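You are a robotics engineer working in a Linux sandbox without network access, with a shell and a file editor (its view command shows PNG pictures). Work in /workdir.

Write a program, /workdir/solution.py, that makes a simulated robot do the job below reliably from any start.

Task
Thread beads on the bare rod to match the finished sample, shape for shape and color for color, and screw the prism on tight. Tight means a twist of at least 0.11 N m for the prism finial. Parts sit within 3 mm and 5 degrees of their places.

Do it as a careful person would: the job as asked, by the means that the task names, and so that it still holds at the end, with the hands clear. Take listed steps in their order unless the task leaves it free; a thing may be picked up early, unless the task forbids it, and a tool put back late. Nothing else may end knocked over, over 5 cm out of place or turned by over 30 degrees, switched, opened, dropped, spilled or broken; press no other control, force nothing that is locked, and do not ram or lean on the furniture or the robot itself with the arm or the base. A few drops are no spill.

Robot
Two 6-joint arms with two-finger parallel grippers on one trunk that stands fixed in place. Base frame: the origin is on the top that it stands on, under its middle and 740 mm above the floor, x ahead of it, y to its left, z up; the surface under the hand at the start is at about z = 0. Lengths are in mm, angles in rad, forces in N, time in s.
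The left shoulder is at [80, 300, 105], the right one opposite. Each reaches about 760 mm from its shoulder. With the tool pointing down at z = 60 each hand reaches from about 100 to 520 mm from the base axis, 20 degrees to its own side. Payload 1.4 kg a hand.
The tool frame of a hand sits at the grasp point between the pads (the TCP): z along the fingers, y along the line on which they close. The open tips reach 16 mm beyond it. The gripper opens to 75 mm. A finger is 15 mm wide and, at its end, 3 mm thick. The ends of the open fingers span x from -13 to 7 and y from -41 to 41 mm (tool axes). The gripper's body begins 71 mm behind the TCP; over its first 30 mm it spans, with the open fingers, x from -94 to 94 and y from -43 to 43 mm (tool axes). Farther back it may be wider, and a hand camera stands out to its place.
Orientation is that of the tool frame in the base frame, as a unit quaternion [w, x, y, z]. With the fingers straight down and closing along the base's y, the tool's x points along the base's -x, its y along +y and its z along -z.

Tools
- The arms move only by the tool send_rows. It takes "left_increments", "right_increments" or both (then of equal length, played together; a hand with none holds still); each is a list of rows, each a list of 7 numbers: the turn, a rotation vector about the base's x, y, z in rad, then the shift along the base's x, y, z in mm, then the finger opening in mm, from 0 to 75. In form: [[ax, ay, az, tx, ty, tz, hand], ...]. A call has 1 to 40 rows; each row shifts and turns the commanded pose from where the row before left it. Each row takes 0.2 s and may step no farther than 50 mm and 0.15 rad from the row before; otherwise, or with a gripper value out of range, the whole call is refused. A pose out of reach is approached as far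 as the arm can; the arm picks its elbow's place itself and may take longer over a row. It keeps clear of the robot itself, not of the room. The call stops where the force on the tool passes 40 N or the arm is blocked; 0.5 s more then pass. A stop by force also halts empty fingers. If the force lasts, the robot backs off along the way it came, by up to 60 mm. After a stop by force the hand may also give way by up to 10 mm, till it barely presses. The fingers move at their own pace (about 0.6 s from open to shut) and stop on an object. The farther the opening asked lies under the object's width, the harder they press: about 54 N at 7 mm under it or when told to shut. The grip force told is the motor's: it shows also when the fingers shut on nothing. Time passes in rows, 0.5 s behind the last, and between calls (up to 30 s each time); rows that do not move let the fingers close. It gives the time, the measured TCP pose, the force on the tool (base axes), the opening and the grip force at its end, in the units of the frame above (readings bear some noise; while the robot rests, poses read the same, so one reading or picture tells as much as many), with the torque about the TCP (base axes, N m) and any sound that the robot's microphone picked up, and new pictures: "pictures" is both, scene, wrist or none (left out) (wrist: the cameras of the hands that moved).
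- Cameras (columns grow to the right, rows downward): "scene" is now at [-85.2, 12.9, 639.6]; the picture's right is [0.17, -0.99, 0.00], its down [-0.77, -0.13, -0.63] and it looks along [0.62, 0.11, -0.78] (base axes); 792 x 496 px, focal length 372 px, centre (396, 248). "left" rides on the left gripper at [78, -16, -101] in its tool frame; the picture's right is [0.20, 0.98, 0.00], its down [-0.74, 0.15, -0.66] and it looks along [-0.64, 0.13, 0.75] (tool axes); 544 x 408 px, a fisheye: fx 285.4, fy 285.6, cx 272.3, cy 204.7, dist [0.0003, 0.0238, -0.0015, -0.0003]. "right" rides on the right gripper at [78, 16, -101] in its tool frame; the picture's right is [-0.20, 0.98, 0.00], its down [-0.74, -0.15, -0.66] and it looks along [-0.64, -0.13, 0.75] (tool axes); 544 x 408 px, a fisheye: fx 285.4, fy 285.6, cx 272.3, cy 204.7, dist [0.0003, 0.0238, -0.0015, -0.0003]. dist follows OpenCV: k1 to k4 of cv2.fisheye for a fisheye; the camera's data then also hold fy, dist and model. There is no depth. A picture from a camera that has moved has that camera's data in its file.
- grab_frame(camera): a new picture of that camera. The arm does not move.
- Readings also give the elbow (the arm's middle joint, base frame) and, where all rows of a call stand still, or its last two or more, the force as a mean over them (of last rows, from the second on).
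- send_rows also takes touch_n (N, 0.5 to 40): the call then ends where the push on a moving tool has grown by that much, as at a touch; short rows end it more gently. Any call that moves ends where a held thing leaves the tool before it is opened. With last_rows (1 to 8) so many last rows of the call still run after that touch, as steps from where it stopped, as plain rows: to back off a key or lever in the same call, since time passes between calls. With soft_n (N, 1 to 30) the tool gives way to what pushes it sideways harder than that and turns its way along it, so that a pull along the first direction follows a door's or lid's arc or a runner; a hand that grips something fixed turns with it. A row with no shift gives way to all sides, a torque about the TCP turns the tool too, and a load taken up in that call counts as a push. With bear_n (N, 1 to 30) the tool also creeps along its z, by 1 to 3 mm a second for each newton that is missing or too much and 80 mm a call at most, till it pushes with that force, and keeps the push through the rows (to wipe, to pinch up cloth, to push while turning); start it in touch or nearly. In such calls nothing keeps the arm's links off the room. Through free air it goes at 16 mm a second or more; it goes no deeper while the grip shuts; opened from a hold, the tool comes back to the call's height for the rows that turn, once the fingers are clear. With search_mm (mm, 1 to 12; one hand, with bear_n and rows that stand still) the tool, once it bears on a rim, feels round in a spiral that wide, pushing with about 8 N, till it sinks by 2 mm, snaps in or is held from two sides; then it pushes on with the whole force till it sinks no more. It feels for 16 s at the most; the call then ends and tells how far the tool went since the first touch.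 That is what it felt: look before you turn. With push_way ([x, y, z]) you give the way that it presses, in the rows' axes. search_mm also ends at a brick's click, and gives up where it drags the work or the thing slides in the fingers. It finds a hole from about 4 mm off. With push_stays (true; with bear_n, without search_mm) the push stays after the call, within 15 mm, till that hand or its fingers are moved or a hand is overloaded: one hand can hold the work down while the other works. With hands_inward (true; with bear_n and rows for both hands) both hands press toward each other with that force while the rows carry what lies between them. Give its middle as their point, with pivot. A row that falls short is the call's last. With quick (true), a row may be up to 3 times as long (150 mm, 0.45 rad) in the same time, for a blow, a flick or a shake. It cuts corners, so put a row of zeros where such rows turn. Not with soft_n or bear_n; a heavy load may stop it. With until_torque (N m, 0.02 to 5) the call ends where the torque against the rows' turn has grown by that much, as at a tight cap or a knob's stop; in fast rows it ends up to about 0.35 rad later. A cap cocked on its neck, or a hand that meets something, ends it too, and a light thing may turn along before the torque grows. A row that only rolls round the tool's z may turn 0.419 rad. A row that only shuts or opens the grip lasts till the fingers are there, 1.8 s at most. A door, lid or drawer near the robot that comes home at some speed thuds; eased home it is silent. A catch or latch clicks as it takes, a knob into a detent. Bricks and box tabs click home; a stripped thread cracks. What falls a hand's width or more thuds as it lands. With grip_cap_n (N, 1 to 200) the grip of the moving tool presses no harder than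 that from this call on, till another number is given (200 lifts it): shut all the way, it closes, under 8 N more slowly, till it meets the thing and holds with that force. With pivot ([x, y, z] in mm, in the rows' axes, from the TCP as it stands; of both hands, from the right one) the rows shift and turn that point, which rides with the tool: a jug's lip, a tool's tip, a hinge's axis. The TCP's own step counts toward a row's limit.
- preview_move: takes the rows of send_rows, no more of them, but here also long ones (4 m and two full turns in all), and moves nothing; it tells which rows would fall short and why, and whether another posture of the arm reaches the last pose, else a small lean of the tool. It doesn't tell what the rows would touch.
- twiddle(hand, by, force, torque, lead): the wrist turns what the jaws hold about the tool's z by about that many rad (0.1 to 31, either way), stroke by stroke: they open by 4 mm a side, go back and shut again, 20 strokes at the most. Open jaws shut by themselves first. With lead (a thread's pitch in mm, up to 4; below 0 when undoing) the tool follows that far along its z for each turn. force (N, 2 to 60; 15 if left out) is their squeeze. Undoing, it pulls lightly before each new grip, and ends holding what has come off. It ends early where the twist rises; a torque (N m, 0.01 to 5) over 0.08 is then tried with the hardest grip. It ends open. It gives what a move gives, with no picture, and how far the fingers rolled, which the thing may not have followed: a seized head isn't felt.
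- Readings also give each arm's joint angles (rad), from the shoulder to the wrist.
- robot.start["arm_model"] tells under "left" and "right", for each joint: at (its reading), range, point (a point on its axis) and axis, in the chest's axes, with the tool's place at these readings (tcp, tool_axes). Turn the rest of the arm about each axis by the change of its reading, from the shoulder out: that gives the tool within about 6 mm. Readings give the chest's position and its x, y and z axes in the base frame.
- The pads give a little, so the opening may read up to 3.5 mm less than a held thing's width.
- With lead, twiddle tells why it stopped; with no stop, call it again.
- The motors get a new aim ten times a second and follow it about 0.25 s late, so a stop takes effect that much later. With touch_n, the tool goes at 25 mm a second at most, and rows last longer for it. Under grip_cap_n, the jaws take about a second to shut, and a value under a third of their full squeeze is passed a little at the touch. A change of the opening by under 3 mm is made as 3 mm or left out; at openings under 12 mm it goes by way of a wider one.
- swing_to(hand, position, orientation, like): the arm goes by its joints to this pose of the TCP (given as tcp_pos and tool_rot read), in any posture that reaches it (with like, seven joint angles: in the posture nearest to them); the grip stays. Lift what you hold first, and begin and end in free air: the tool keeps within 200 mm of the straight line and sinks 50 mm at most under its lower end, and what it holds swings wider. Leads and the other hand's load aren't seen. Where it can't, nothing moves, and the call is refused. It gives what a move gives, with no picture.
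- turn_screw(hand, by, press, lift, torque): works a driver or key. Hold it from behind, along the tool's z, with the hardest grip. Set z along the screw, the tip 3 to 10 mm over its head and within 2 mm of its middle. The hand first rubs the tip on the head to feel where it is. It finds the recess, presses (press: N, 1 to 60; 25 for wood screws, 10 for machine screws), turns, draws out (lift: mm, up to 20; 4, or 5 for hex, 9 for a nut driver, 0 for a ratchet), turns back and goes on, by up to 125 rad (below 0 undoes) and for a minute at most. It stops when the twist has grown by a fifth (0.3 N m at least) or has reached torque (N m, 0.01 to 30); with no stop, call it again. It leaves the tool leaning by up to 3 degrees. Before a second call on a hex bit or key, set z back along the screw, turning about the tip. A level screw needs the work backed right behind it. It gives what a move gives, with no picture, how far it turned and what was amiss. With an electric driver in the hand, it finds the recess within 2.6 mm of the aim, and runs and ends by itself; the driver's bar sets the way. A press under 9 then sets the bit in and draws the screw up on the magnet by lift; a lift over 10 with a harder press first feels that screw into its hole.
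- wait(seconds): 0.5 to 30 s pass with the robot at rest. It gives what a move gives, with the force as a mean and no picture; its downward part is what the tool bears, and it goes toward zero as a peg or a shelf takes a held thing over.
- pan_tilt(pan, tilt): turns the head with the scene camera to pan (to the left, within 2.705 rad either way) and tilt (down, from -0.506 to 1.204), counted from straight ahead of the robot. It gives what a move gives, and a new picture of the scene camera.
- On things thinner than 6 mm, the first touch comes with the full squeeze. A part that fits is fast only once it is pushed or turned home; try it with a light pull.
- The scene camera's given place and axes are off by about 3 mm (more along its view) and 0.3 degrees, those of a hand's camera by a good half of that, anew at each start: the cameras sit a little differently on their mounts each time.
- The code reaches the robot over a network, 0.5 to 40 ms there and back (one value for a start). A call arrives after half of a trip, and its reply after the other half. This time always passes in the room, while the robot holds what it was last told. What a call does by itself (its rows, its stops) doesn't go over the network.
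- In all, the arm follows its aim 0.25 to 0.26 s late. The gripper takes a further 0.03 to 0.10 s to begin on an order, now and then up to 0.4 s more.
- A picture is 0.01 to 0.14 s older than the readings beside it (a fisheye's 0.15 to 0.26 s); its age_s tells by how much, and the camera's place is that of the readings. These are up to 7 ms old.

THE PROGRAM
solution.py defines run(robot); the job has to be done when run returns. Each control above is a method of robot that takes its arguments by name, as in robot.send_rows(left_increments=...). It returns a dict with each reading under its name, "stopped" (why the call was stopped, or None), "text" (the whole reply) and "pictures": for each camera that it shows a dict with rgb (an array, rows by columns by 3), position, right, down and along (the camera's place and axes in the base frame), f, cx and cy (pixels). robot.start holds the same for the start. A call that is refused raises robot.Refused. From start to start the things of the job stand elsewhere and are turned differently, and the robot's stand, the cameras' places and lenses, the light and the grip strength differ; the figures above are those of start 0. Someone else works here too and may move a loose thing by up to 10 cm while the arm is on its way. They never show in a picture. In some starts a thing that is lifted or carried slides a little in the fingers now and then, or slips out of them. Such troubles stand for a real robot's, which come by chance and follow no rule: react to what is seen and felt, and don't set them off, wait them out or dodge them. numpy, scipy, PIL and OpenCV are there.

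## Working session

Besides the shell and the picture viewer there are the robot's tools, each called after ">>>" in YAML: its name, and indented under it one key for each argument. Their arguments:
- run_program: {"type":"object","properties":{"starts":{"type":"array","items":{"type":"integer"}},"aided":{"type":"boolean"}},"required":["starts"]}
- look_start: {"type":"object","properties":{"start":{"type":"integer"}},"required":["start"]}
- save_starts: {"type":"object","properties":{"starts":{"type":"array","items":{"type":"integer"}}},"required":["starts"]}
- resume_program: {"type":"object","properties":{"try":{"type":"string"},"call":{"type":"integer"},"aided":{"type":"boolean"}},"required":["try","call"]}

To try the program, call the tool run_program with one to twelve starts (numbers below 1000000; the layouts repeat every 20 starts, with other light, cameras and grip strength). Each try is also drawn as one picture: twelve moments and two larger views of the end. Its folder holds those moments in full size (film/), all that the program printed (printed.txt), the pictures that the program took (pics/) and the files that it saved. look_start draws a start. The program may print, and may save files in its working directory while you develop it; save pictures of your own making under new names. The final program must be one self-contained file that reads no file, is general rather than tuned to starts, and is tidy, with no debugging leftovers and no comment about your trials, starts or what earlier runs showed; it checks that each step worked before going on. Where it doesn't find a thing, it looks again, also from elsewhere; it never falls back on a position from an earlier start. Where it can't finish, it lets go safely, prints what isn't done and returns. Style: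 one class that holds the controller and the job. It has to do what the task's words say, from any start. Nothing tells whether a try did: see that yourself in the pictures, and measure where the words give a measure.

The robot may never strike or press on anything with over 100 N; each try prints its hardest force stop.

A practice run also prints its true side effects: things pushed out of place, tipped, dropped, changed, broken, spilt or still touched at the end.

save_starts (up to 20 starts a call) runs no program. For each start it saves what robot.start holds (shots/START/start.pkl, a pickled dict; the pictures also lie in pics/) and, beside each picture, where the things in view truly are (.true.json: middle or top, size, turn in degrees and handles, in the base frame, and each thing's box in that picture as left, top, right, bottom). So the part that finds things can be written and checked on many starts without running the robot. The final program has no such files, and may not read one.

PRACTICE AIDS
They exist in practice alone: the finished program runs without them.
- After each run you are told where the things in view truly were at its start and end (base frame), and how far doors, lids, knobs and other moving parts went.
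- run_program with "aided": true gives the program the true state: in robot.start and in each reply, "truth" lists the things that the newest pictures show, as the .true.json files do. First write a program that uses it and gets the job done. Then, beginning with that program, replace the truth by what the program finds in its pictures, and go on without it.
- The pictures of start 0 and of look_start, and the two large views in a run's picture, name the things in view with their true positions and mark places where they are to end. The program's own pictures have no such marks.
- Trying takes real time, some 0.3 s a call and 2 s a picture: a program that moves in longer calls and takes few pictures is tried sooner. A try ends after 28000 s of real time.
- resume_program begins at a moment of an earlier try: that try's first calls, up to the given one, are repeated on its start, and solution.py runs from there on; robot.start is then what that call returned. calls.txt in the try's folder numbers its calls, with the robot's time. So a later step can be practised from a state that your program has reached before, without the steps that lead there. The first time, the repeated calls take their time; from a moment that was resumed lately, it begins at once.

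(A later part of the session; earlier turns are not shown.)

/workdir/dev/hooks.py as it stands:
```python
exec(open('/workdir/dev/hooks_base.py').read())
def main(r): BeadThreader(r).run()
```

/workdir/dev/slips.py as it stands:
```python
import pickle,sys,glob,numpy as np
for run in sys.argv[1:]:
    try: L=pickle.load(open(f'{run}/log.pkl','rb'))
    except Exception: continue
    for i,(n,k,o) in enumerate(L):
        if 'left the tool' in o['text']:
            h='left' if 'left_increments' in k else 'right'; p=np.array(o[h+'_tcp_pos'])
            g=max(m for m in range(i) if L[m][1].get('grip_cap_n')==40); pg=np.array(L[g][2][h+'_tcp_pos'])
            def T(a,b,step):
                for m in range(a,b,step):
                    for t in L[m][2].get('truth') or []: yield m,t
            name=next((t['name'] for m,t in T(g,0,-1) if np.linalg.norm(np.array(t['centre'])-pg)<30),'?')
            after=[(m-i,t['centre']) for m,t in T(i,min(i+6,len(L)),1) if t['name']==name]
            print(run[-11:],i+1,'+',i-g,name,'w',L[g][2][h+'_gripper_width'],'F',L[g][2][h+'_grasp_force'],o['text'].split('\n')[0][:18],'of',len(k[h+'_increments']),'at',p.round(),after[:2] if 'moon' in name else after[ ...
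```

>>> run_program:
  starts: [6012,9016,5010,12017,200,201,204,208,209,211,215,218]
  aided: true

```text
start 6012: the program ran to its end; ended at 1803 s after 1114 calls; force stops 0; side effects: none; picture: runs/041_start6012/film.png
truly, at the start (base frame, mm): marble foot middle [217.0, -109.0, 132.0], turned 109.0 degrees; flat onyx bead middle [390.0, -187.0, 7.0], turned -1.0 degrees; round amethyst bead middle [331.0, -69.0, 14.0], turned -163.0 degrees; flat moonstone bead middle [149.0, -246.0, 7.0], turned -45.0 degrees; faceted lapis bead middle [162.0, 133.0, 13.0], turned 87.0 degrees; cube amber bead middle [353.0, 20.0, 11.0], turned 53.0 degrees; barrel jade bead middle [106.0, -179.0, 13.0], turned 2.0 degrees; flat moonstone bead middle [166.0, 71.0, 7.0], turned -69.0 degrees; round rose quartz bead middle [30.0, -123.0, 14.0], turned -63.0 degrees; cube lapis bead middle [102.0, 35.0, 11.0], turned 124.0 degrees; faceted amethyst bead middle [237.0, -255.0, 13.0], turned -100.0 degrees; prism finial middle [273.0, 124.0, 17.0], turned 161.0 degrees; round jade bead middle [304.0, -218.0, 14.0], turned -154.0 degrees; supply carton middle [557.0, 340.0, 40.0], turned -86.0 degrees; finished sample middle [501.0, 42.0, 158.0], turned -79.0 degrees; medium ring cone middle [212.0, -505.0, 34.0], turned -90.0 degrees
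truly, at the end (base frame, mm): marble foot middle [217.0, -109.0, 132.0], turned 108.0 degrees; flat onyx bead middle [217.0, -109.0, 43.0], turned 31.0 degrees; round amethyst bead middle [217.0, -109.0, 64.0], turned -157.0 degrees; flat moonstone bead middle [217.0, -109.0, 172.0], turned 67.0 degrees; faceted lapis bead middle [217.0, -109.0, 105.0], turned 104.0 degrees; cube amber bead middle [217.0, -109.0, 128.0], turned -19.0 degrees; barrel jade bead middle [217.0, -109.0, 152.0], turned 27.0 degrees; flat moonstone bead middle [217.0, -109.0, 85.0], turned -13.0 degrees; round rose quartz bead middle [217.0, -109.0, 193.0], turned 15.0 degrees; cube lapis bead middle [217.0, -110.0, 218.0], turned -21.0 degrees; faceted amethyst bead middle [217.0, -110.0, 241.0], turned -89.0 degrees; prism finial middle [217.0, -109.0, 284.0], turned 36.0 degrees; medium ring cone middle [212.0, -505.0, 34.0], turned -90.0 degrees
The sample, from the bottom: flat black, round violet, flat white, faceted blue, cube amber, barrel green, flat white, round pink, cube blue, faceted violet.
A setback: the faceted blue bead left the fingers.
A setback: the cube blue bead left the fingers.
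A setback: the rod is not where it stood.
A setback: the faceted violet bead left the fingers.
Done: the beads match the sample and the prism is screwed on tight.

start 9016: the program ran to its end; ended at 1650 s after 1022 calls; force stops 0; side effects: none; picture: runs/041_start9016/film.png
truly, at the start (base frame, mm): marble foot middle [310.0, -33.0, 132.0], turned -89.0 degrees; flat onyx bead middle [139.0, 126.0, 7.0], turned -69.0 degrees; round amethyst bead middle [260.0, 185.0, 14.0], turned 143.0 degrees; flat moonstone bead middle [306.0, -139.0, 7.0], turned -55.0 degrees; faceted lapis bead middle [469.0, 319.0, 13.0], turned -155.0 degrees; cube amber bead middle [154.0, -29.0, 11.0], turned 22.0 degrees; barrel jade bead middle [472.0, -55.0, 13.0], turned 10.0 degrees; flat moonstone bead middle [236.0, 127.0, 7.0], turned -84.0 degrees; round rose quartz bead middle [134.0, 44.0, 14.0], turned -47.0 degrees; cube lapis bead middle [248.0, 249.0, 11.0], turned -62.0 degrees; faceted amethyst bead middle [416.0, -6.0, 13.0], turned -72.0 degrees; prism finial middle [87.0, -174.0, 17.0], turned 3.0 degrees; medium ring cone middle [312.0, -405.0, 34.0], turned -90.0 degrees; finished sample middle [491.0, 144.0, 158.0], turned -125.0 degrees; barrel amber bead middle [323.0, 139.0, 13.0], turned -53.0 degrees; square post middle [392.0, -470.0, 14.0], turned 4.0 degrees
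truly, at the end (base frame, mm): marble foot middle [315.0, -29.0, 132.0], turned -94.0 degrees; flat onyx bead middle [315.0, -29.0, 43.0], turned -114.0 degrees; round amethyst bead middle [315.0, -30.0, 64.0], turned 109.0 degrees; flat moonstone bead middle [315.0, -30.0, 172.0], turned -113.0 degrees; faceted lapis bead middle [315.0, -30.0, 105.0], turned 159.0 degrees; cube amber bead middle [315.0, -29.0, 128.0], turned 77.0 degrees; barrel jade bead middle [315.0, -29.0, 152.0], turned 18.0 degrees; flat moonstone bead middle [315.0, -30.0, 85.0], turned -124.0 degrees; round rose quartz bead middle [315.0, -29.0, 193.0], turned -91.0 degrees; cube lapis bead middle [315.0, -29.0, 218.0], turned -94.0 degrees; faceted amethyst bead middle [315.0, -29.0, 241.0], turned -73.0 degrees; prism finial middle [315.0, -29.0, 284.0], turned 25.0 degrees; medium ring cone middle [312.0, -405.0, 34.0], turned -90.0 degrees; medium ring cone middle [242.0, -440.0, 34.0], turned -90.0 degrees; short ring cone middle [317.0, -472.0, 26.0], turned -90.0 degrees; square post middle [392.0, -470.0, 14.0], turned 4.0 degrees
The sample, from the bottom: flat black, round violet, flat white, faceted blue, cube amber, barrel green, flat white, round pink, cube blue, faceted violet.
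A setback: the faceted violet bead left the fingers.
Done: the beads match the sample and the prism is screwed on tight.

start 5010: the program ran to its end; ended at 1456 s after 868 calls; force stops 0; side effects: none; picture: runs/041_start5010/film.png
truly, at the start (base frame, mm): marble foot middle [323.0, 370.0, 132.0], turned -25.0 degrees; flat onyx bead middle [154.0, -254.0, 7.0], turned -44.0 degrees; round amethyst bead middle [282.0, -109.0, 14.0], turned -164.0 degrees; flat moonstone bead middle [479.0, -122.0, 7.0], turned -12.0 degrees; faceted lapis bead middle [203.0, 179.0, 13.0], turned 92.0 degrees; cube amber bead middle [187.0, 93.0, 11.0], turned 107.0 degrees; barrel jade bead middle [151.0, -62.0, 13.0], turned -30.0 degrees; flat moonstone bead middle [61.0, 155.0, 7.0], turned 158.0 degrees; round rose quartz bead middle [497.0, -30.0, 14.0], turned 78.0 degrees; cube lapis bead middle [354.0, 144.0, 11.0], turned -3.0 degrees; faceted amethyst bead middle [205.0, -90.0, 13.0], turned -3.0 degrees; prism finial middle [245.0, -1.0, 17.0], turned -53.0 degrees; square post middle [342.0, -420.0, 14.0], turned 4.0 degrees; medium ring cone middle [262.0, -355.0, 34.0], turned -90.0 degrees; bangle bar middle [422.0, -460.0, 23.0], turned -88.0 degrees; barrel amber bead middle [273.0, 189.0, 13.0], turned -53.0 degrees
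truly, at the end (base frame, mm): marble foot middle [323.0, 370.0, 132.0], turned -25.0 degrees; flat onyx bead middle [323.0, 370.0, 43.0], turned 105.0 degrees; round amethyst bead middle [323.0, 370.0, 64.0], turned -101.0 degrees; flat moonstone bead middle [323.0, 371.0, 84.0], turned 55.0 degrees; faceted lapis bead middle [322.0, 370.0, 104.0], turned 70.0 degrees; cube amber bead middle [323.0, 371.0, 128.0], turned -124.0 degrees; barrel jade bead middle [323.0, 371.0, 152.0], turned 38.0 degrees; flat moonstone bead middle [323.0, 370.0, 172.0], turned -15.0 degrees; round rose quartz bead middle [323.0, 370.0, 193.0], turned 112.0 degrees; cube lapis bead middle [323.0, 370.0, 217.0], turned 55.0 degrees; faceted amethyst bead middle [671.0, 296.0, 15.0], turned 57.0 degrees; prism finial middle [245.0, -1.0, 17.0], turned -53.0 degrees; medium ring cone middle [262.0, -355.0, 34.0], turned -90.0 degrees; square post middle [342.0, -420.0, 14.0], turned 4.0 degrees; short ring cone middle [267.0, -422.0, 26.0], turned -90.0 degrees; bangle bar middle [422.0, -460.0, 23.0], turned -88.0 degrees
The sample, from the bottom: flat black, round violet, flat white, faceted blue, cube amber, barrel green, flat white, round pink, cube blue, faceted violet.
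A setback: the faceted violet bead left the fingers.
A setback: no hand can get at the faceted violet bead.
A setback: no hand can get at the faceted violet bead.
A setback: no hand can get at the faceted violet bead.
A setback: no hand can get at the barrel violet bead.
A setback: no hand can get at the barrel violet bead.
A setback: no hand can get at the barrel violet bead.
A setback: no hand can get at the barrel violet bead.
A setback: no hand can get at the faceted violet bead.
A setback: no hand can get at the barrel violet bead.
A setback: the next piece was not found.
A setback: the next piece was not found.
A setback: the next piece was not found.
A setback: the next piece was not found.
Stopped, because the next piece was not found. Not done: the faceted violet bead, the prism.

start 12017: the program ran to its end; ended at 1615 s after 978 calls; force stops 0; side effects: none; picture: runs/041_start12017/film.png
truly, at the start (base frame, mm): marble foot middle [468.0, -30.0, 132.0], turned 111.0 degrees; flat onyx bead middle [274.0, -222.0, 7.0], turned -179.0 degrees; round amethyst bead middle [272.0, -150.0, 14.0], turned -115.0 degrees; flat moonstone bead middle [185.0, -209.0, 7.0], turned 34.0 degrees; faceted lapis bead middle [183.0, -62.0, 13.0], turned 75.0 degrees; cube amber bead middle [143.0, 24.0, 11.0], turned 10.0 degrees; barrel jade bead middle [241.0, 61.0, 13.0], turned -31.0 degrees; flat moonstone bead middle [337.0, -99.0, 7.0], turned 163.0 degrees; round rose quartz bead middle [263.0, -312.0, 14.0], turned -4.0 degrees; cube lapis bead middle [389.0, 134.0, 11.0], turned -102.0 degrees; faceted amethyst bead middle [382.0, -283.0, 13.0], turned -94.0 degrees; prism finial middle [335.0, -14.0, 17.0], turned 38.0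 degrees; round jade bead middle [404.0, -168.0, 14.0], turned -154.0 degrees; medium ring cone middle [312.0, -455.0, 34.0], turned -90.0 degrees; barrel amber bead middle [323.0, 89.0, 13.0], turned -53.0 degrees; square post middle [392.0, -520.0, 14.0], turned 4.0 degrees
truly, at the end (base frame, mm): marble foot middle [459.0, -25.0, 132.0], turned 101.0 degrees; flat onyx bead middle [459.0, -25.0, 43.0], turned -117.0 degrees; round amethyst bead middle [460.0, -25.0, 64.0], turned -77.0 degrees; flat moonstone bead middle [459.0, -24.0, 85.0], turned 81.0 degrees; faceted lapis bead middle [459.0, -25.0, 105.0], turned 4.0 degrees; cube amber bead middle [459.0, -25.0, 128.0], turned -26.0 degrees; barrel jade bead middle [459.0, -25.0, 152.0], turned -58.0 degrees; flat moonstone bead middle [459.0, -24.0, 172.0], turned 159.0 degrees; round rose quartz bead middle [459.0, -24.0, 193.0], turned 80.0 degrees; cube lapis bead middle [459.0, -24.0, 218.0], turned 163.0 degrees; faceted amethyst bead middle [459.0, -24.0, 241.0], turned -45.0 degrees; prism finial middle [459.0, -25.0, 284.0], turned 85.0 degrees; medium ring cone middle [312.0, -455.0, 34.0], turned -90.0 degrees; medium ring cone middle [242.0, -490.0, 34.0], turned -90.0 degrees
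The sample, from the bottom: flat black, round violet, flat white, faceted blue, cube amber, barrel green, flat white, round pink, cube blue, faceted violet.
Done: the beads match the sample and the prism is screwed on tight.

start 200: the program ran to its end; ended at 1513 s after 879 calls; force stops 0; side effects: none; picture: runs/041_start200/film.png
truly, at the start (base frame, mm): marble foot middle [257.0, 44.0, 132.0], turned -72.0 degrees; flat onyx bead middle [380.0, 85.0, 7.0], turned 124.0 degrees; round amethyst bead middle [120.0, 86.0, 14.0], turned 9.0 degrees; flat moonstone bead middle [227.0, -191.0, 7.0], turned 5.0 degrees; faceted lapis bead middle [334.0, 191.0, 13.0], turned -133.0 degrees; cube amber bead middle [313.0, 325.0, 11.0], turned -66.0 degrees; barrel jade bead middle [412.0, 11.0, 13.0], turned -16.0 degrees; flat moonstone bead middle [362.0, 396.0, 7.0], turned -143.0 degrees; round rose quartz bead middle [305.0, -187.0, 14.0], turned 129.0 degrees; cube lapis bead middle [409.0, 184.0, 11.0], turned 44.0 degrees; faceted amethyst bead middle [474.0, -91.0, 13.0], turned -76.0 degrees; prism finial middle [144.0, 17.0, 17.0], turned -102.0 degrees; square post middle [342.0, -420.0, 14.0], turned 4.0 degrees; medium ring cone middle [262.0, -355.0, 34.0], turned -90.0 degrees; bangle bar middle [422.0, -460.0, 23.0], turned -88.0 degrees; barrel amber bead middle [273.0, 189.0, 13.0], turned -53.0 degrees
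truly, at the end (base frame, mm): marble foot middle [257.0, 44.0, 132.0], turned -73.0 degrees; flat onyx bead middle [257.0, 44.0, 43.0], turned 104.0 degrees; round amethyst bead middle [257.0, 44.0, 64.0], turned 53.0 degrees; flat moonstone bead middle [257.0, 44.0, 172.0], turned 23.0 degrees; faceted lapis bead middle [257.0, 44.0, 105.0], turned -164.0 degrees; cube amber bead middle [257.0, 44.0, 128.0], turned -98.0 degrees; barrel jade bead middle [257.0, 44.0, 152.0], turned 2.0 degrees; flat moonstone bead middle [257.0, 44.0, 85.0], turned 151.0 degrees; round rose quartz bead middle [257.0, 44.0, 193.0], turned 127.0 degrees; cube lapis bead middle [257.0, 44.0, 218.0], turned 13.0 degrees; faceted amethyst bead middle [257.0, 44.0, 241.0], turned -54.0 degrees; prism finial middle [257.0, 44.0, 284.0], turned 166.0 degrees; square post middle [342.0, -420.0, 14.0], turned 4.0 degrees; medium ring cone middle [262.0, -355.0, 34.0], turned -90.0 degrees; short ring cone middle [267.0, -422.0, 26.0], turned -90.0 degrees; bangle bar middle [422.0, -460.0, 23.0], turned -88.0 degrees
The sample, from the bottom: flat black, round violet, flat white, faceted blue, cube amber, barrel green, flat white, round pink, cube blue, faceted violet.
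Done: the beads match the sample and the prism is screwed on tight.

start 201: the program ran to its end; ended at 1557 s after 967 calls; force stops 0; side effects: none; picture: runs/041_start201/film.png
truly, at the start (base frame, mm): marble foot middle [320.0, 7.0, 132.0], turned 105.0 degrees; flat onyx bead middle [90.0, -16.0, 7.0], turned 111.0 degrees; round amethyst bead middle [444.0, -17.0, 14.0], turned -84.0 degrees; flat moonstone bead middle [152.0, -75.0, 7.0], turned 88.0 degrees; faceted lapis bead middle [327.0, 127.0, 13.0], turned -99.0 degrees; cube amber bead middle [178.0, 270.0, 11.0], turned 0.0 degrees; barrel jade bead middle [501.0, -88.0, 13.0], turned 143.0 degrees; flat moonstone bead middle [188.0, 65.0, 7.0], turned 52.0 degrees; round rose quartz bead middle [207.0, -68.0, 14.0], turned -72.0 degrees; cube lapis bead middle [229.0, 235.0, 11.0], turned 100.0 degrees; faceted amethyst bead middle [336.0, -185.0, 13.0], turned -52.0 degrees; prism finial middle [269.0, -212.0, 17.0], turned 91.0 degrees; medium ring cone middle [262.0, -405.0, 34.0], turned -90.0 degrees; round jade bead middle [354.0, -118.0, 14.0], turned -154.0 degrees; square post middle [342.0, -470.0, 14.0], turned 4.0 degrees; barrel amber bead middle [273.0, 139.0, 13.0], turned -53.0 degrees
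truly, at the end (base frame, mm): marble foot middle [320.0, 7.0, 132.0], turned 105.0 degrees; flat onyx bead middle [320.0, 7.0, 43.0], turned -116.0 degrees; round amethyst bead middle [320.0, 7.0, 64.0], turned -139.0 degrees; flat moonstone bead middle [320.0, 7.0, 172.0], turned 118.0 degrees; faceted lapis bead middle [320.0, 7.0, 105.0], turned -118.0 degrees; cube amber bead middle [321.0, 7.0, 128.0], turned -86.0 degrees; barrel jade bead middle [320.0, 7.0, 152.0], turned 145.0 degrees; flat moonstone bead middle [320.0, 7.0, 85.0], turned 37.0 degrees; round rose quartz bead middle [320.0, 8.0, 193.0], turned -57.0 degrees; cube lapis bead middle [320.0, 7.0, 218.0], turned 93.0 degrees; faceted amethyst bead middle [320.0, 7.0, 241.0], turned -20.0 degrees; prism finial middle [320.0, 7.0, 284.0], turned 150.0 degrees; medium ring cone middle [262.0, -405.0, 34.0], turned -90.0 degrees; square post middle [342.0, -470.0, 14.0], turned 4.0 degrees; short ring cone middle [267.0, -472.0, 26.0], turned -90.0 degrees; bangle bar middle [422.0, -510.0, 23.0], turned -88.0 degrees
The sample, from the bottom: flat black, round violet, flat white, faceted blue, cube amber, barrel green, flat white, round pink, cube blue, faceted violet.
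Done: the beads match the sample and the prism is screwed on tight.

start 204: the program ran to its end; ended at 1508 s after 905 calls; force stops 0; side effects: none; picture: runs/041_start204/film.png
truly, at the start (base frame, mm): marble foot middle [290.0, -175.0, 132.0], turned 107.0 degrees; flat onyx bead middle [410.0, -40.0, 7.0], turned 56.0 degrees; round amethyst bead middle [439.0, 22.0, 14.0], turned 81.0 degrees; flat moonstone bead middle [293.0, -295.0, 7.0], turned -119.0 degrees; faceted lapis bead middle [222.0, -68.0, 13.0], turned -173.0 degrees; cube amber bead middle [304.0, 114.0, 11.0], turned 74.0 degrees; barrel jade bead middle [409.0, -123.0, 13.0], turned -3.0 degrees; flat moonstone bead middle [92.0, 158.0, 7.0], turned 125.0 degrees; round rose quartz bead middle [287.0, -366.0, 14.0], turned 112.0 degrees; cube lapis bead middle [298.0, 186.0, 11.0], turned -75.0 degrees; faceted amethyst bead middle [119.0, -97.0, 13.0], turned 128.0 degrees; prism finial middle [382.0, -298.0, 17.0], turned -167.0 degrees; round jade bead middle [404.0, -218.0, 14.0], turned -154.0 degrees; medium ring cone middle [312.0, -505.0, 34.0], turned -90.0 degrees; supply carton middle [657.0, 340.0, 40.0], turned -86.0 degrees; barrel amber bead middle [323.0, 39.0, 13.0], turned -53.0 degrees
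truly, at the end (base frame, mm): marble foot middle [291.0, -175.0, 132.0], turned 105.0 degrees; flat onyx bead middle [291.0, -175.0, 43.0], turned 82.0 degrees; round amethyst bead middle [290.0, -175.0, 64.0], turned 95.0 degrees; flat moonstone bead middle [291.0, -175.0, 172.0], turned -169.0 degrees; faceted lapis bead middle [290.0, -174.0, 105.0], turned 138.0 degrees; cube amber bead middle [290.0, -174.0, 128.0], turned 70.0 degrees; barrel jade bead middle [291.0, -175.0, 152.0], turned -85.0 degrees; flat moonstone bead middle [290.0, -175.0, 85.0], turned 48.0 degrees; round rose quartz bead middle [290.0, -175.0, 193.0], turned 91.0 degrees; cube lapis bead middle [291.0, -175.0, 218.0], turned -110.0 degrees; faceted amethyst bead middle [291.0, -175.0, 241.0], turned 137.0 degrees; prism finial middle [291.0, -175.0, 284.0], turned 108.0 degrees; medium ring cone middle [312.0, -505.0, 34.0], turned -90.0 degrees; medium ring cone middle [242.0, -540.0, 34.0], turned -90.0 degrees; short ring cone middle [317.0, -572.0, 26.0], turned -90.0 degrees
The sample, from the bottom: flat black, round violet, flat white, faceted blue, cube amber, barrel green, flat white, round pink, cube blue, faceted violet.
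Done: the beads match the sample and the prism is screwed on tight.

start 208: the program ran to its end; ended at 1722 s after 1011 calls; force stops 0; side effects: none; picture: runs/041_start208/film.png
truly, at the start (base frame, mm): marble foot middle [373.0, 61.0, 132.0], turned 127.0 degrees; flat onyx bead middle [332.0, -142.0, 7.0], turned 48.0 degrees; round amethyst bead middle [242.0, 104.0, 14.0], turned -98.0 degrees; flat moonstone bead middle [357.0, -217.0, 7.0], turned 103.0 degrees; faceted lapis bead middle [187.0, 78.0, 13.0], turned 171.0 degrees; cube amber bead middle [357.0, 350.0, 11.0], turned 12.0 degrees; barrel jade bead middle [517.0, 24.0, 13.0], turned -49.0 degrees; flat moonstone bead middle [261.0, 221.0, 7.0], turned 101.0 degrees; round rose quartz bead middle [212.0, -186.0, 14.0], turned -148.0 degrees; cube lapis bead middle [400.0, 269.0, 11.0], turned 19.0 degrees; faceted amethyst bead middle [130.0, -35.0, 13.0], turned -125.0 degrees; prism finial middle [111.0, 45.0, 17.0], turned 89.0 degrees; medium ring cone middle [312.0, -355.0, 34.0], turned -90.0 degrees; finished sample middle [526.0, 240.0, 158.0], turned -61.0 degrees; square post middle [392.0, -420.0, 14.0], turned 4.0 degrees; barrel amber bead middle [323.0, 189.0, 13.0], turned -53.0 degrees
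truly, at the end (base frame, mm): marble foot middle [375.0, 66.0, 132.0], turned 122.0 degrees; flat onyx bead middle [375.0, 65.0, 43.0], turned 73.0 degrees; round amethyst bead middle [375.0, 65.0, 64.0], turned -17.0 degrees; flat moonstone bead middle [375.0, 66.0, 172.0], turned 114.0 degrees; faceted lapis bead middle [375.0, 65.0, 105.0], turned -117.0 degrees; cube amber bead middle [375.0, 65.0, 128.0], turned 10.0 degrees; barrel jade bead middle [375.0, 66.0, 152.0], turned -22.0 degrees; flat moonstone bead middle [375.0, 65.0, 85.0], turned 145.0 degrees; round rose quartz bead middle [375.0, 66.0, 193.0], turned -64.0 degrees; cube lapis bead middle [376.0, 66.0, 218.0], turned 0.0 degrees; faceted amethyst bead middle [375.0, 65.0, 241.0], turned 113.0 degrees; prism finial middle [375.0, 66.0, 284.0], turned 73.0 degrees; medium ring cone middle [312.0, -355.0, 34.0], turned -90.0 degrees; medium ring cone middle [242.0, -390.0, 34.0], turned -90.0 degrees; short ring cone middle [317.0, -422.0, 26.0], turned -90.0 degrees; tall ring cone middle [242.0, -460.0, 42.0], turned -90.0 degrees
The sample, from the bottom: flat black, round violet, flat white, faceted blue, cube amber, barrel green, flat white, round pink, cube blue, faceted violet.
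A setback: the faceted violet bead left the fingers.
Done: the beads match the sample and the prism is screwed on tight.

start 209: the program ran to its end; ended at 1576 s after 975 calls; force stops 0; side effects: none; picture: runs/041_start209/film.png
truly, at the start (base frame, mm): marble foot middle [330.0, 19.0, 132.0], turned 82.0 degrees; flat onyx bead middle [499.0, -142.0, 7.0], turned -41.0 degrees; round amethyst bead middle [213.0, 200.0, 14.0], turned 158.0 degrees; flat moonstone bead middle [197.0, -240.0, 7.0], turned -54.0 degrees; faceted lapis bead middle [258.0, -83.0, 13.0], turned -124.0 degrees; cube amber bead middle [124.0, 177.0, 11.0], turned 121.0 degrees; barrel jade bead middle [208.0, 0.0, 13.0], turned 102.0 degrees; flat moonstone bead middle [354.0, 133.0, 7.0], turned 0.0 degrees; round rose quartz bead middle [265.0, -225.0, 14.0], turned 50.0 degrees; cube lapis bead middle [204.0, 82.0, 11.0], turned -68.0 degrees; faceted amethyst bead middle [52.0, -94.0, 13.0], turned -63.0 degrees; prism finial middle [134.0, 51.0, 17.0], turned -102.0 degrees; medium ring cone middle [262.0, -405.0, 34.0], turned -90.0 degrees; square post middle [342.0, -470.0, 14.0], turned 4.0 degrees; round jade bead middle [354.0, -118.0, 14.0], turned -154.0 degrees; barrel amber bead middle [273.0, 139.0, 13.0], turned -53.0 degrees
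truly, at the end (base frame, mm): marble foot middle [327.0, 17.0, 132.0], turned 78.0 degrees; flat onyx bead middle [327.0, 17.0, 43.0], turned -21.0 degrees; round amethyst bead middle [327.0, 17.0, 64.0], turned 154.0 degrees; flat moonstone bead middle [327.0, 17.0, 172.0], turned -27.0 degrees; faceted lapis bead middle [328.0, 17.0, 105.0], turned -161.0 degrees; cube amber bead middle [327.0, 17.0, 128.0], turned 94.0 degrees; barrel jade bead middle [327.0, 17.0, 152.0], turned 85.0 degrees; flat moonstone bead middle [327.0, 17.0, 85.0], turned -26.0 degrees; round rose quartz bead middle [327.0, 17.0, 193.0], turned 68.0 degrees; cube lapis bead middle [327.0, 17.0, 218.0], turned -3.0 degrees; faceted amethyst bead middle [327.0, 17.0, 241.0], turned 63.0 degrees; prism finial middle [327.0, 17.0, 284.0], turned 153.0 degrees; medium ring cone middle [262.0, -405.0, 34.0], turned -90.0 degrees; square post middle [342.0, -470.0, 14.0], turned 4.0 degrees; short ring cone middle [267.0, -472.0, 26.0], turned -90.0 degrees; bangle bar middle [422.0, -510.0, 23.0], turned -88.0 degrees
The sample, from the bottom: flat black, round violet, flat white, faceted blue, cube amber, barrel green, flat white, round pink, cube blue, faceted violet.
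Done: the beads match the sample and the prism is screwed on tight.

start 211: the program ran to its end; ended at 1619 s after 953 calls; force stops 0; side effects: none; picture: runs/041_start211/film.png
truly, at the start (base frame, mm): marble foot middle [304.0, 40.0, 132.0], turned 76.0 degrees; flat onyx bead middle [277.0, -143.0, 7.0], turned 17.0 degrees; round amethyst bead middle [309.0, -72.0, 14.0], turned -19.0 degrees; flat moonstone bead middle [513.0, -116.0, 7.0], turned -136.0 degrees; faceted lapis bead middle [477.0, 29.0, 13.0], turned 10.0 degrees; cube amber bead middle [386.0, 329.0, 11.0], turned 19.0 degrees; barrel jade bead middle [343.0, -126.0, 13.0], turned 30.0 degrees; flat moonstone bead middle [164.0, 124.0, 7.0], turned -158.0 degrees; round rose quartz bead middle [356.0, -211.0, 14.0], turned -91.0 degrees; cube lapis bead middle [322.0, 235.0, 11.0], turned 95.0 degrees; faceted amethyst bead middle [108.0, 28.0, 13.0], turned -48.0 degrees; prism finial middle [178.0, 312.0, 17.0], turned 47.0 degrees; finished sample middle [472.0, 174.0, 158.0], turned -55.0 degrees; medium ring cone middle [312.0, -405.0, 34.0], turned -90.0 degrees; barrel amber bead middle [323.0, 139.0, 13.0], turned -53.0 degrees; square post middle [392.0, -470.0, 14.0], turned 4.0 degrees
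truly, at the end (base frame, mm): marble foot middle [298.0, 38.0, 132.0], turned 71.0 degrees; flat onyx bead middle [299.0, 38.0, 43.0], turned 23.0 degrees; round amethyst bead middle [298.0, 37.0, 64.0], turned 16.0 degrees; flat moonstone bead middle [299.0, 37.0, 85.0], turned -154.0 degrees; faceted lapis bead middle [298.0, 38.0, 105.0], turned 15.0 degrees; cube amber bead middle [298.0, 38.0, 128.0], turned -20.0 degrees; barrel jade bead middle [298.0, 38.0, 152.0], turned 43.0 degrees; flat moonstone bead middle [298.0, 37.0, 172.0], turned 159.0 degrees; round rose quartz bead middle [299.0, 38.0, 193.0], turned -75.0 degrees; cube lapis bead middle [298.0, 37.0, 218.0], turned 93.0 degrees; faceted amethyst bead middle [299.0, 37.0, 241.0], turned 14.0 degrees; prism finial middle [298.0, 38.0, 284.0], turned 88.0 degrees; medium ring cone middle [312.0, -405.0, 34.0], turned -90.0 degrees; medium ring cone middle [242.0, -440.0, 34.0], turned -90.0 degrees; short ring cone middle [317.0, -472.0, 26.0], turned -90.0 degrees; tall ring cone middle [242.0, -510.0, 42.0], turned -90.0 degrees
The sample, from the bottom: flat black, round violet, flat white, faceted blue, cube amber, barrel green, flat white, round pink, cube blue, faceted violet.
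A setback: the fingers did not get hold of the cube amber bead.
Done: the beads match the sample and the prism is screwed on tight.

start 215: the program ran to its end; ended at 1676 s after 1002 calls; force stops 0; side effects: none; picture: runs/041_start215/film.png
truly, at the start (base frame, mm): marble foot middle [332.0, 10.0, 132.0], turned -90.0 degrees; flat onyx bead middle [291.0, -91.0, 7.0], turned -110.0 degrees; round amethyst bead middle [426.0, 256.0, 14.0], turned 152.0 degrees; flat moonstone bead middle [314.0, -186.0, 7.0], turned 91.0 degrees; faceted lapis bead middle [267.0, 143.0, 13.0], turned -61.0 degrees; cube amber bead middle [224.0, -100.0, 11.0], turned 139.0 degrees; barrel jade bead middle [521.0, -157.0, 13.0], turned -96.0 degrees; flat moonstone bead middle [458.0, 111.0, 7.0], turned 43.0 degrees; round rose quartz bead middle [131.0, -85.0, 14.0], turned -21.0 degrees; cube lapis bead middle [269.0, 279.0, 11.0], turned -121.0 degrees; faceted amethyst bead middle [484.0, -17.0, 13.0], turned 87.0 degrees; prism finial middle [158.0, 92.0, 17.0], turned -17.0 degrees; medium ring cone middle [312.0, -405.0, 34.0], turned -90.0 degrees; barrel amber bead middle [323.0, 139.0, 13.0], turned -53.0 degrees; square post middle [392.0, -470.0, 14.0], turned 4.0 degrees; round jade bead middle [404.0, -118.0, 14.0], turned -154.0 degrees
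truly, at the end (base frame, mm): marble foot middle [333.0, 15.0, 132.0], turned -98.0 degrees; flat onyx bead middle [333.0, 15.0, 43.0], turned -114.0 degrees; round amethyst bead middle [333.0, 15.0, 64.0], turned 70.0 degrees; flat moonstone bead middle [332.0, 15.0, 85.0], turned 59.0 degrees; faceted lapis bead middle [332.0, 15.0, 105.0], turned -28.0 degrees; cube amber bead middle [332.0, 15.0, 128.0], turned 88.0 degrees; barrel jade bead middle [332.0, 15.0, 152.0], turned -75.0 degrees; flat moonstone bead middle [332.0, 15.0, 172.0], turned 41.0 degrees; round rose quartz bead middle [333.0, 15.0, 193.0], turned 35.0 degrees; cube lapis bead middle [332.0, 15.0, 218.0], turned -96.0 degrees; faceted amethyst bead middle [333.0, 15.0, 241.0], turned 101.0 degrees; prism finial middle [333.0, 15.0, 284.0], turned 136.0 degrees; medium ring cone middle [312.0, -405.0, 34.0], turned -90.0 degrees; medium ring cone middle [242.0, -440.0, 34.0], turned -90.0 degrees; short ring cone middle [317.0, -472.0, 26.0], turned -90.0 degrees; tall ring cone middle [242.0, -510.0, 42.0], turned -90.0 degrees
The sample, from the bottom: flat black, round violet, flat white, faceted blue, cube amber, barrel green, flat white, round pink, cube blue, faceted violet.
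A setback: the cube blue bead left the fingers.
A setback: the faceted violet bead left the fingers.
Done: the beads match the sample and the prism is screwed on tight.

start 218: the program ran to its end; ended at 1674 s after 1007 calls; force stops 0; side effects: none; picture: runs/041_start218/film.png
truly, at the start (base frame, mm): marble foot middle [284.0, 7.0, 132.0], turned -63.0 degrees; flat onyx bead middle [303.0, -204.0, 7.0], turned -79.0 degrees; round amethyst bead middle [503.0, 378.0, 14.0], turned 1.0 degrees; flat moonstone bead middle [151.0, 32.0, 7.0], turned 55.0 degrees; cube amber bead middle [191.0, 159.0, 11.0], turned 87.0 degrees; barrel jade bead middle [317.0, 130.0, 13.0], turned 64.0 degrees; flat moonstone bead middle [281.0, 309.0, 7.0], turned 141.0 degrees; round rose quartz bead middle [477.0, -145.0, 14.0], turned -166.0 degrees; cube lapis bead middle [377.0, 358.0, 11.0], turned -175.0 degrees; faceted amethyst bead middle [118.0, -157.0, 13.0], turned 122.0 degrees; prism finial middle [398.0, 78.0, 17.0], turned -96.0 degrees; square post middle [392.0, -370.0, 14.0], turned 4.0 degrees; medium ring cone middle [312.0, -305.0, 34.0], turned -90.0 degrees; barrel amber bead middle [323.0, 239.0, 13.0], turned -53.0 degrees; short ring cone middle [317.0, -372.0, 26.0], turned -90.0 degrees; bangle bar middle [472.0, -410.0, 23.0], turned -88.0 degrees
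truly, at the end (base frame, mm): marble foot middle [276.0, 12.0, 132.0], turned -72.0 degrees; flat onyx bead middle [276.0, 11.0, 43.0], turned -82.0 degrees; round amethyst bead middle [276.0, 12.0, 64.0], turned -96.0 degrees; flat moonstone bead middle [276.0, 11.0, 172.0], turned 20.0 degrees; faceted lapis bead middle [276.0, 12.0, 105.0], turned -174.0 degrees; cube amber bead middle [277.0, 12.0, 128.0], turned 89.0 degrees; barrel jade bead middle [276.0, 11.0, 152.0], turned 63.0 degrees; flat moonstone bead middle [276.0, 12.0, 85.0], turned 107.0 degrees; round rose quartz bead middle [276.0, 11.0, 193.0], turned -140.0 degrees; cube lapis bead middle [276.0, 12.0, 218.0], turned 160.0 degrees; faceted amethyst bead middle [276.0, 12.0, 241.0], turned -160.0 degrees; prism finial middle [276.0, 12.0, 284.0], turned 36.0 degrees; short ring cone middle [317.0, -372.0, 26.0], turned -90.0 degrees; tall ring cone middle [242.0, -410.0, 42.0], turned -90.0 degrees; short ring cone middle [312.0, -440.0, 26.0], turned -90.0 degrees; medium ring cone middle [312.0, -305.0, 34.0], turned -90.0 degrees
The sample, from the bottom: flat black, round violet, flat white, faceted blue, cube amber, barrel green, flat white, round pink, cube blue, faceted violet.
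A setback: the fingers did not get hold of the flat white bead.
A setback: the faceted violet bead left the fingers.
Done: the beads match the sample and the prism is screwed on tight.
```

```bash
cd /workdir && ls && md5sum final_v1.py solution.py && wc -l src/* && diff -r src src_bak40 && echo same && python3 dev/slips.py runs/041_*
```

```text
__pycache__
dev
final_v1.py
pics
runs
shots
solution.py
src
src_bak30
src_bak32
src_bak35
src_bak39
src_bak40
start0
tmp
582d58e15e6feb8753f346b8450e4fcd  final_v1.py
a97c36abb3543df7f54b96af54d57e4b  solution.py
  219 src/a_geometry.py
  157 src/b_outline.py
  115 src/c_paths.py
  252 src/d_finding.py
   73 src/e_calibration.py
  481 src/f_job.py
  601 src/g_handling.py
 1898 total
same
41_start208 535 + 2 faceted amethyst bead w 29.9 F 36.3 t: 811.0 of 13 at [208. -28. 154.] [(0, [162.0, 76.0, 15.0])] [(5, [162.0, 76.0, 15.0])]
41_start215 483 + 2 cube lapis bead w 21.3 F 32.1 t: 757.9 of 17 at [346. 128. 242.] [(0, [398.0, 122.0, 11.0])] [(5, [398.0, 122.0, 11.0])]
41_start215 569 + 1 faceted amethyst bead w 30.0 F 32.6 t: 895.7 of 7 at [475.   6.  62.] [(0, [478.0, -10.0, 13.0])] [(5, [478.0, -10.0, 13.0])]
41_start218 567 + 2 faceted amethyst bead w 30.0 F 34.3 t: 862.5 of 15 at [245. -64. 316.] [(0, [350.0, -272.0, 14.0])] [(5, [351.0, -273.0, 13.0])]
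1_start5010 597 + 2 faceted amethyst bead w 29.9 F 39.1 t: 826.9 of 18 at [336. 302. 287.] [(0, [672.0, 292.0, 16.0])] [(5, [671.0, 296.0, 15.0])]
1_start6012 257 + 1 faceted lapis bead w 29.9 F 39.3 t: 423.6 of 7 at [171. 102.  69.] [(0, [140.0, 168.0, 15.0])] [(5, [137.0, 173.0, 15.0])]
1_start6012 569 + 2 cube lapis bead w 21.2 F 38.7 t: 869.2 of 26 at [158.  39. 220.] [(0, [202.0, 171.0, 11.0])] [(5, [202.0, 171.0, 11.0])]
1_start6012 674 + 2 faceted amethyst bead w 29.9 F 37.0 t: 1018.7 of 14 at [ 242. -228.  182.] [(0, [192.0, -332.0, 13.0])] [(5, [192.0, -332.0, 13.0])]
1_start9016 563 + 2 faceted amethyst bead w 29.8 F 35.8 t: 845.4 of 13 at [393. -20. 291.] [(0, [477.0, -101.0, 13.0])] [(5, [477.0, -101.0, 13.0])]
```

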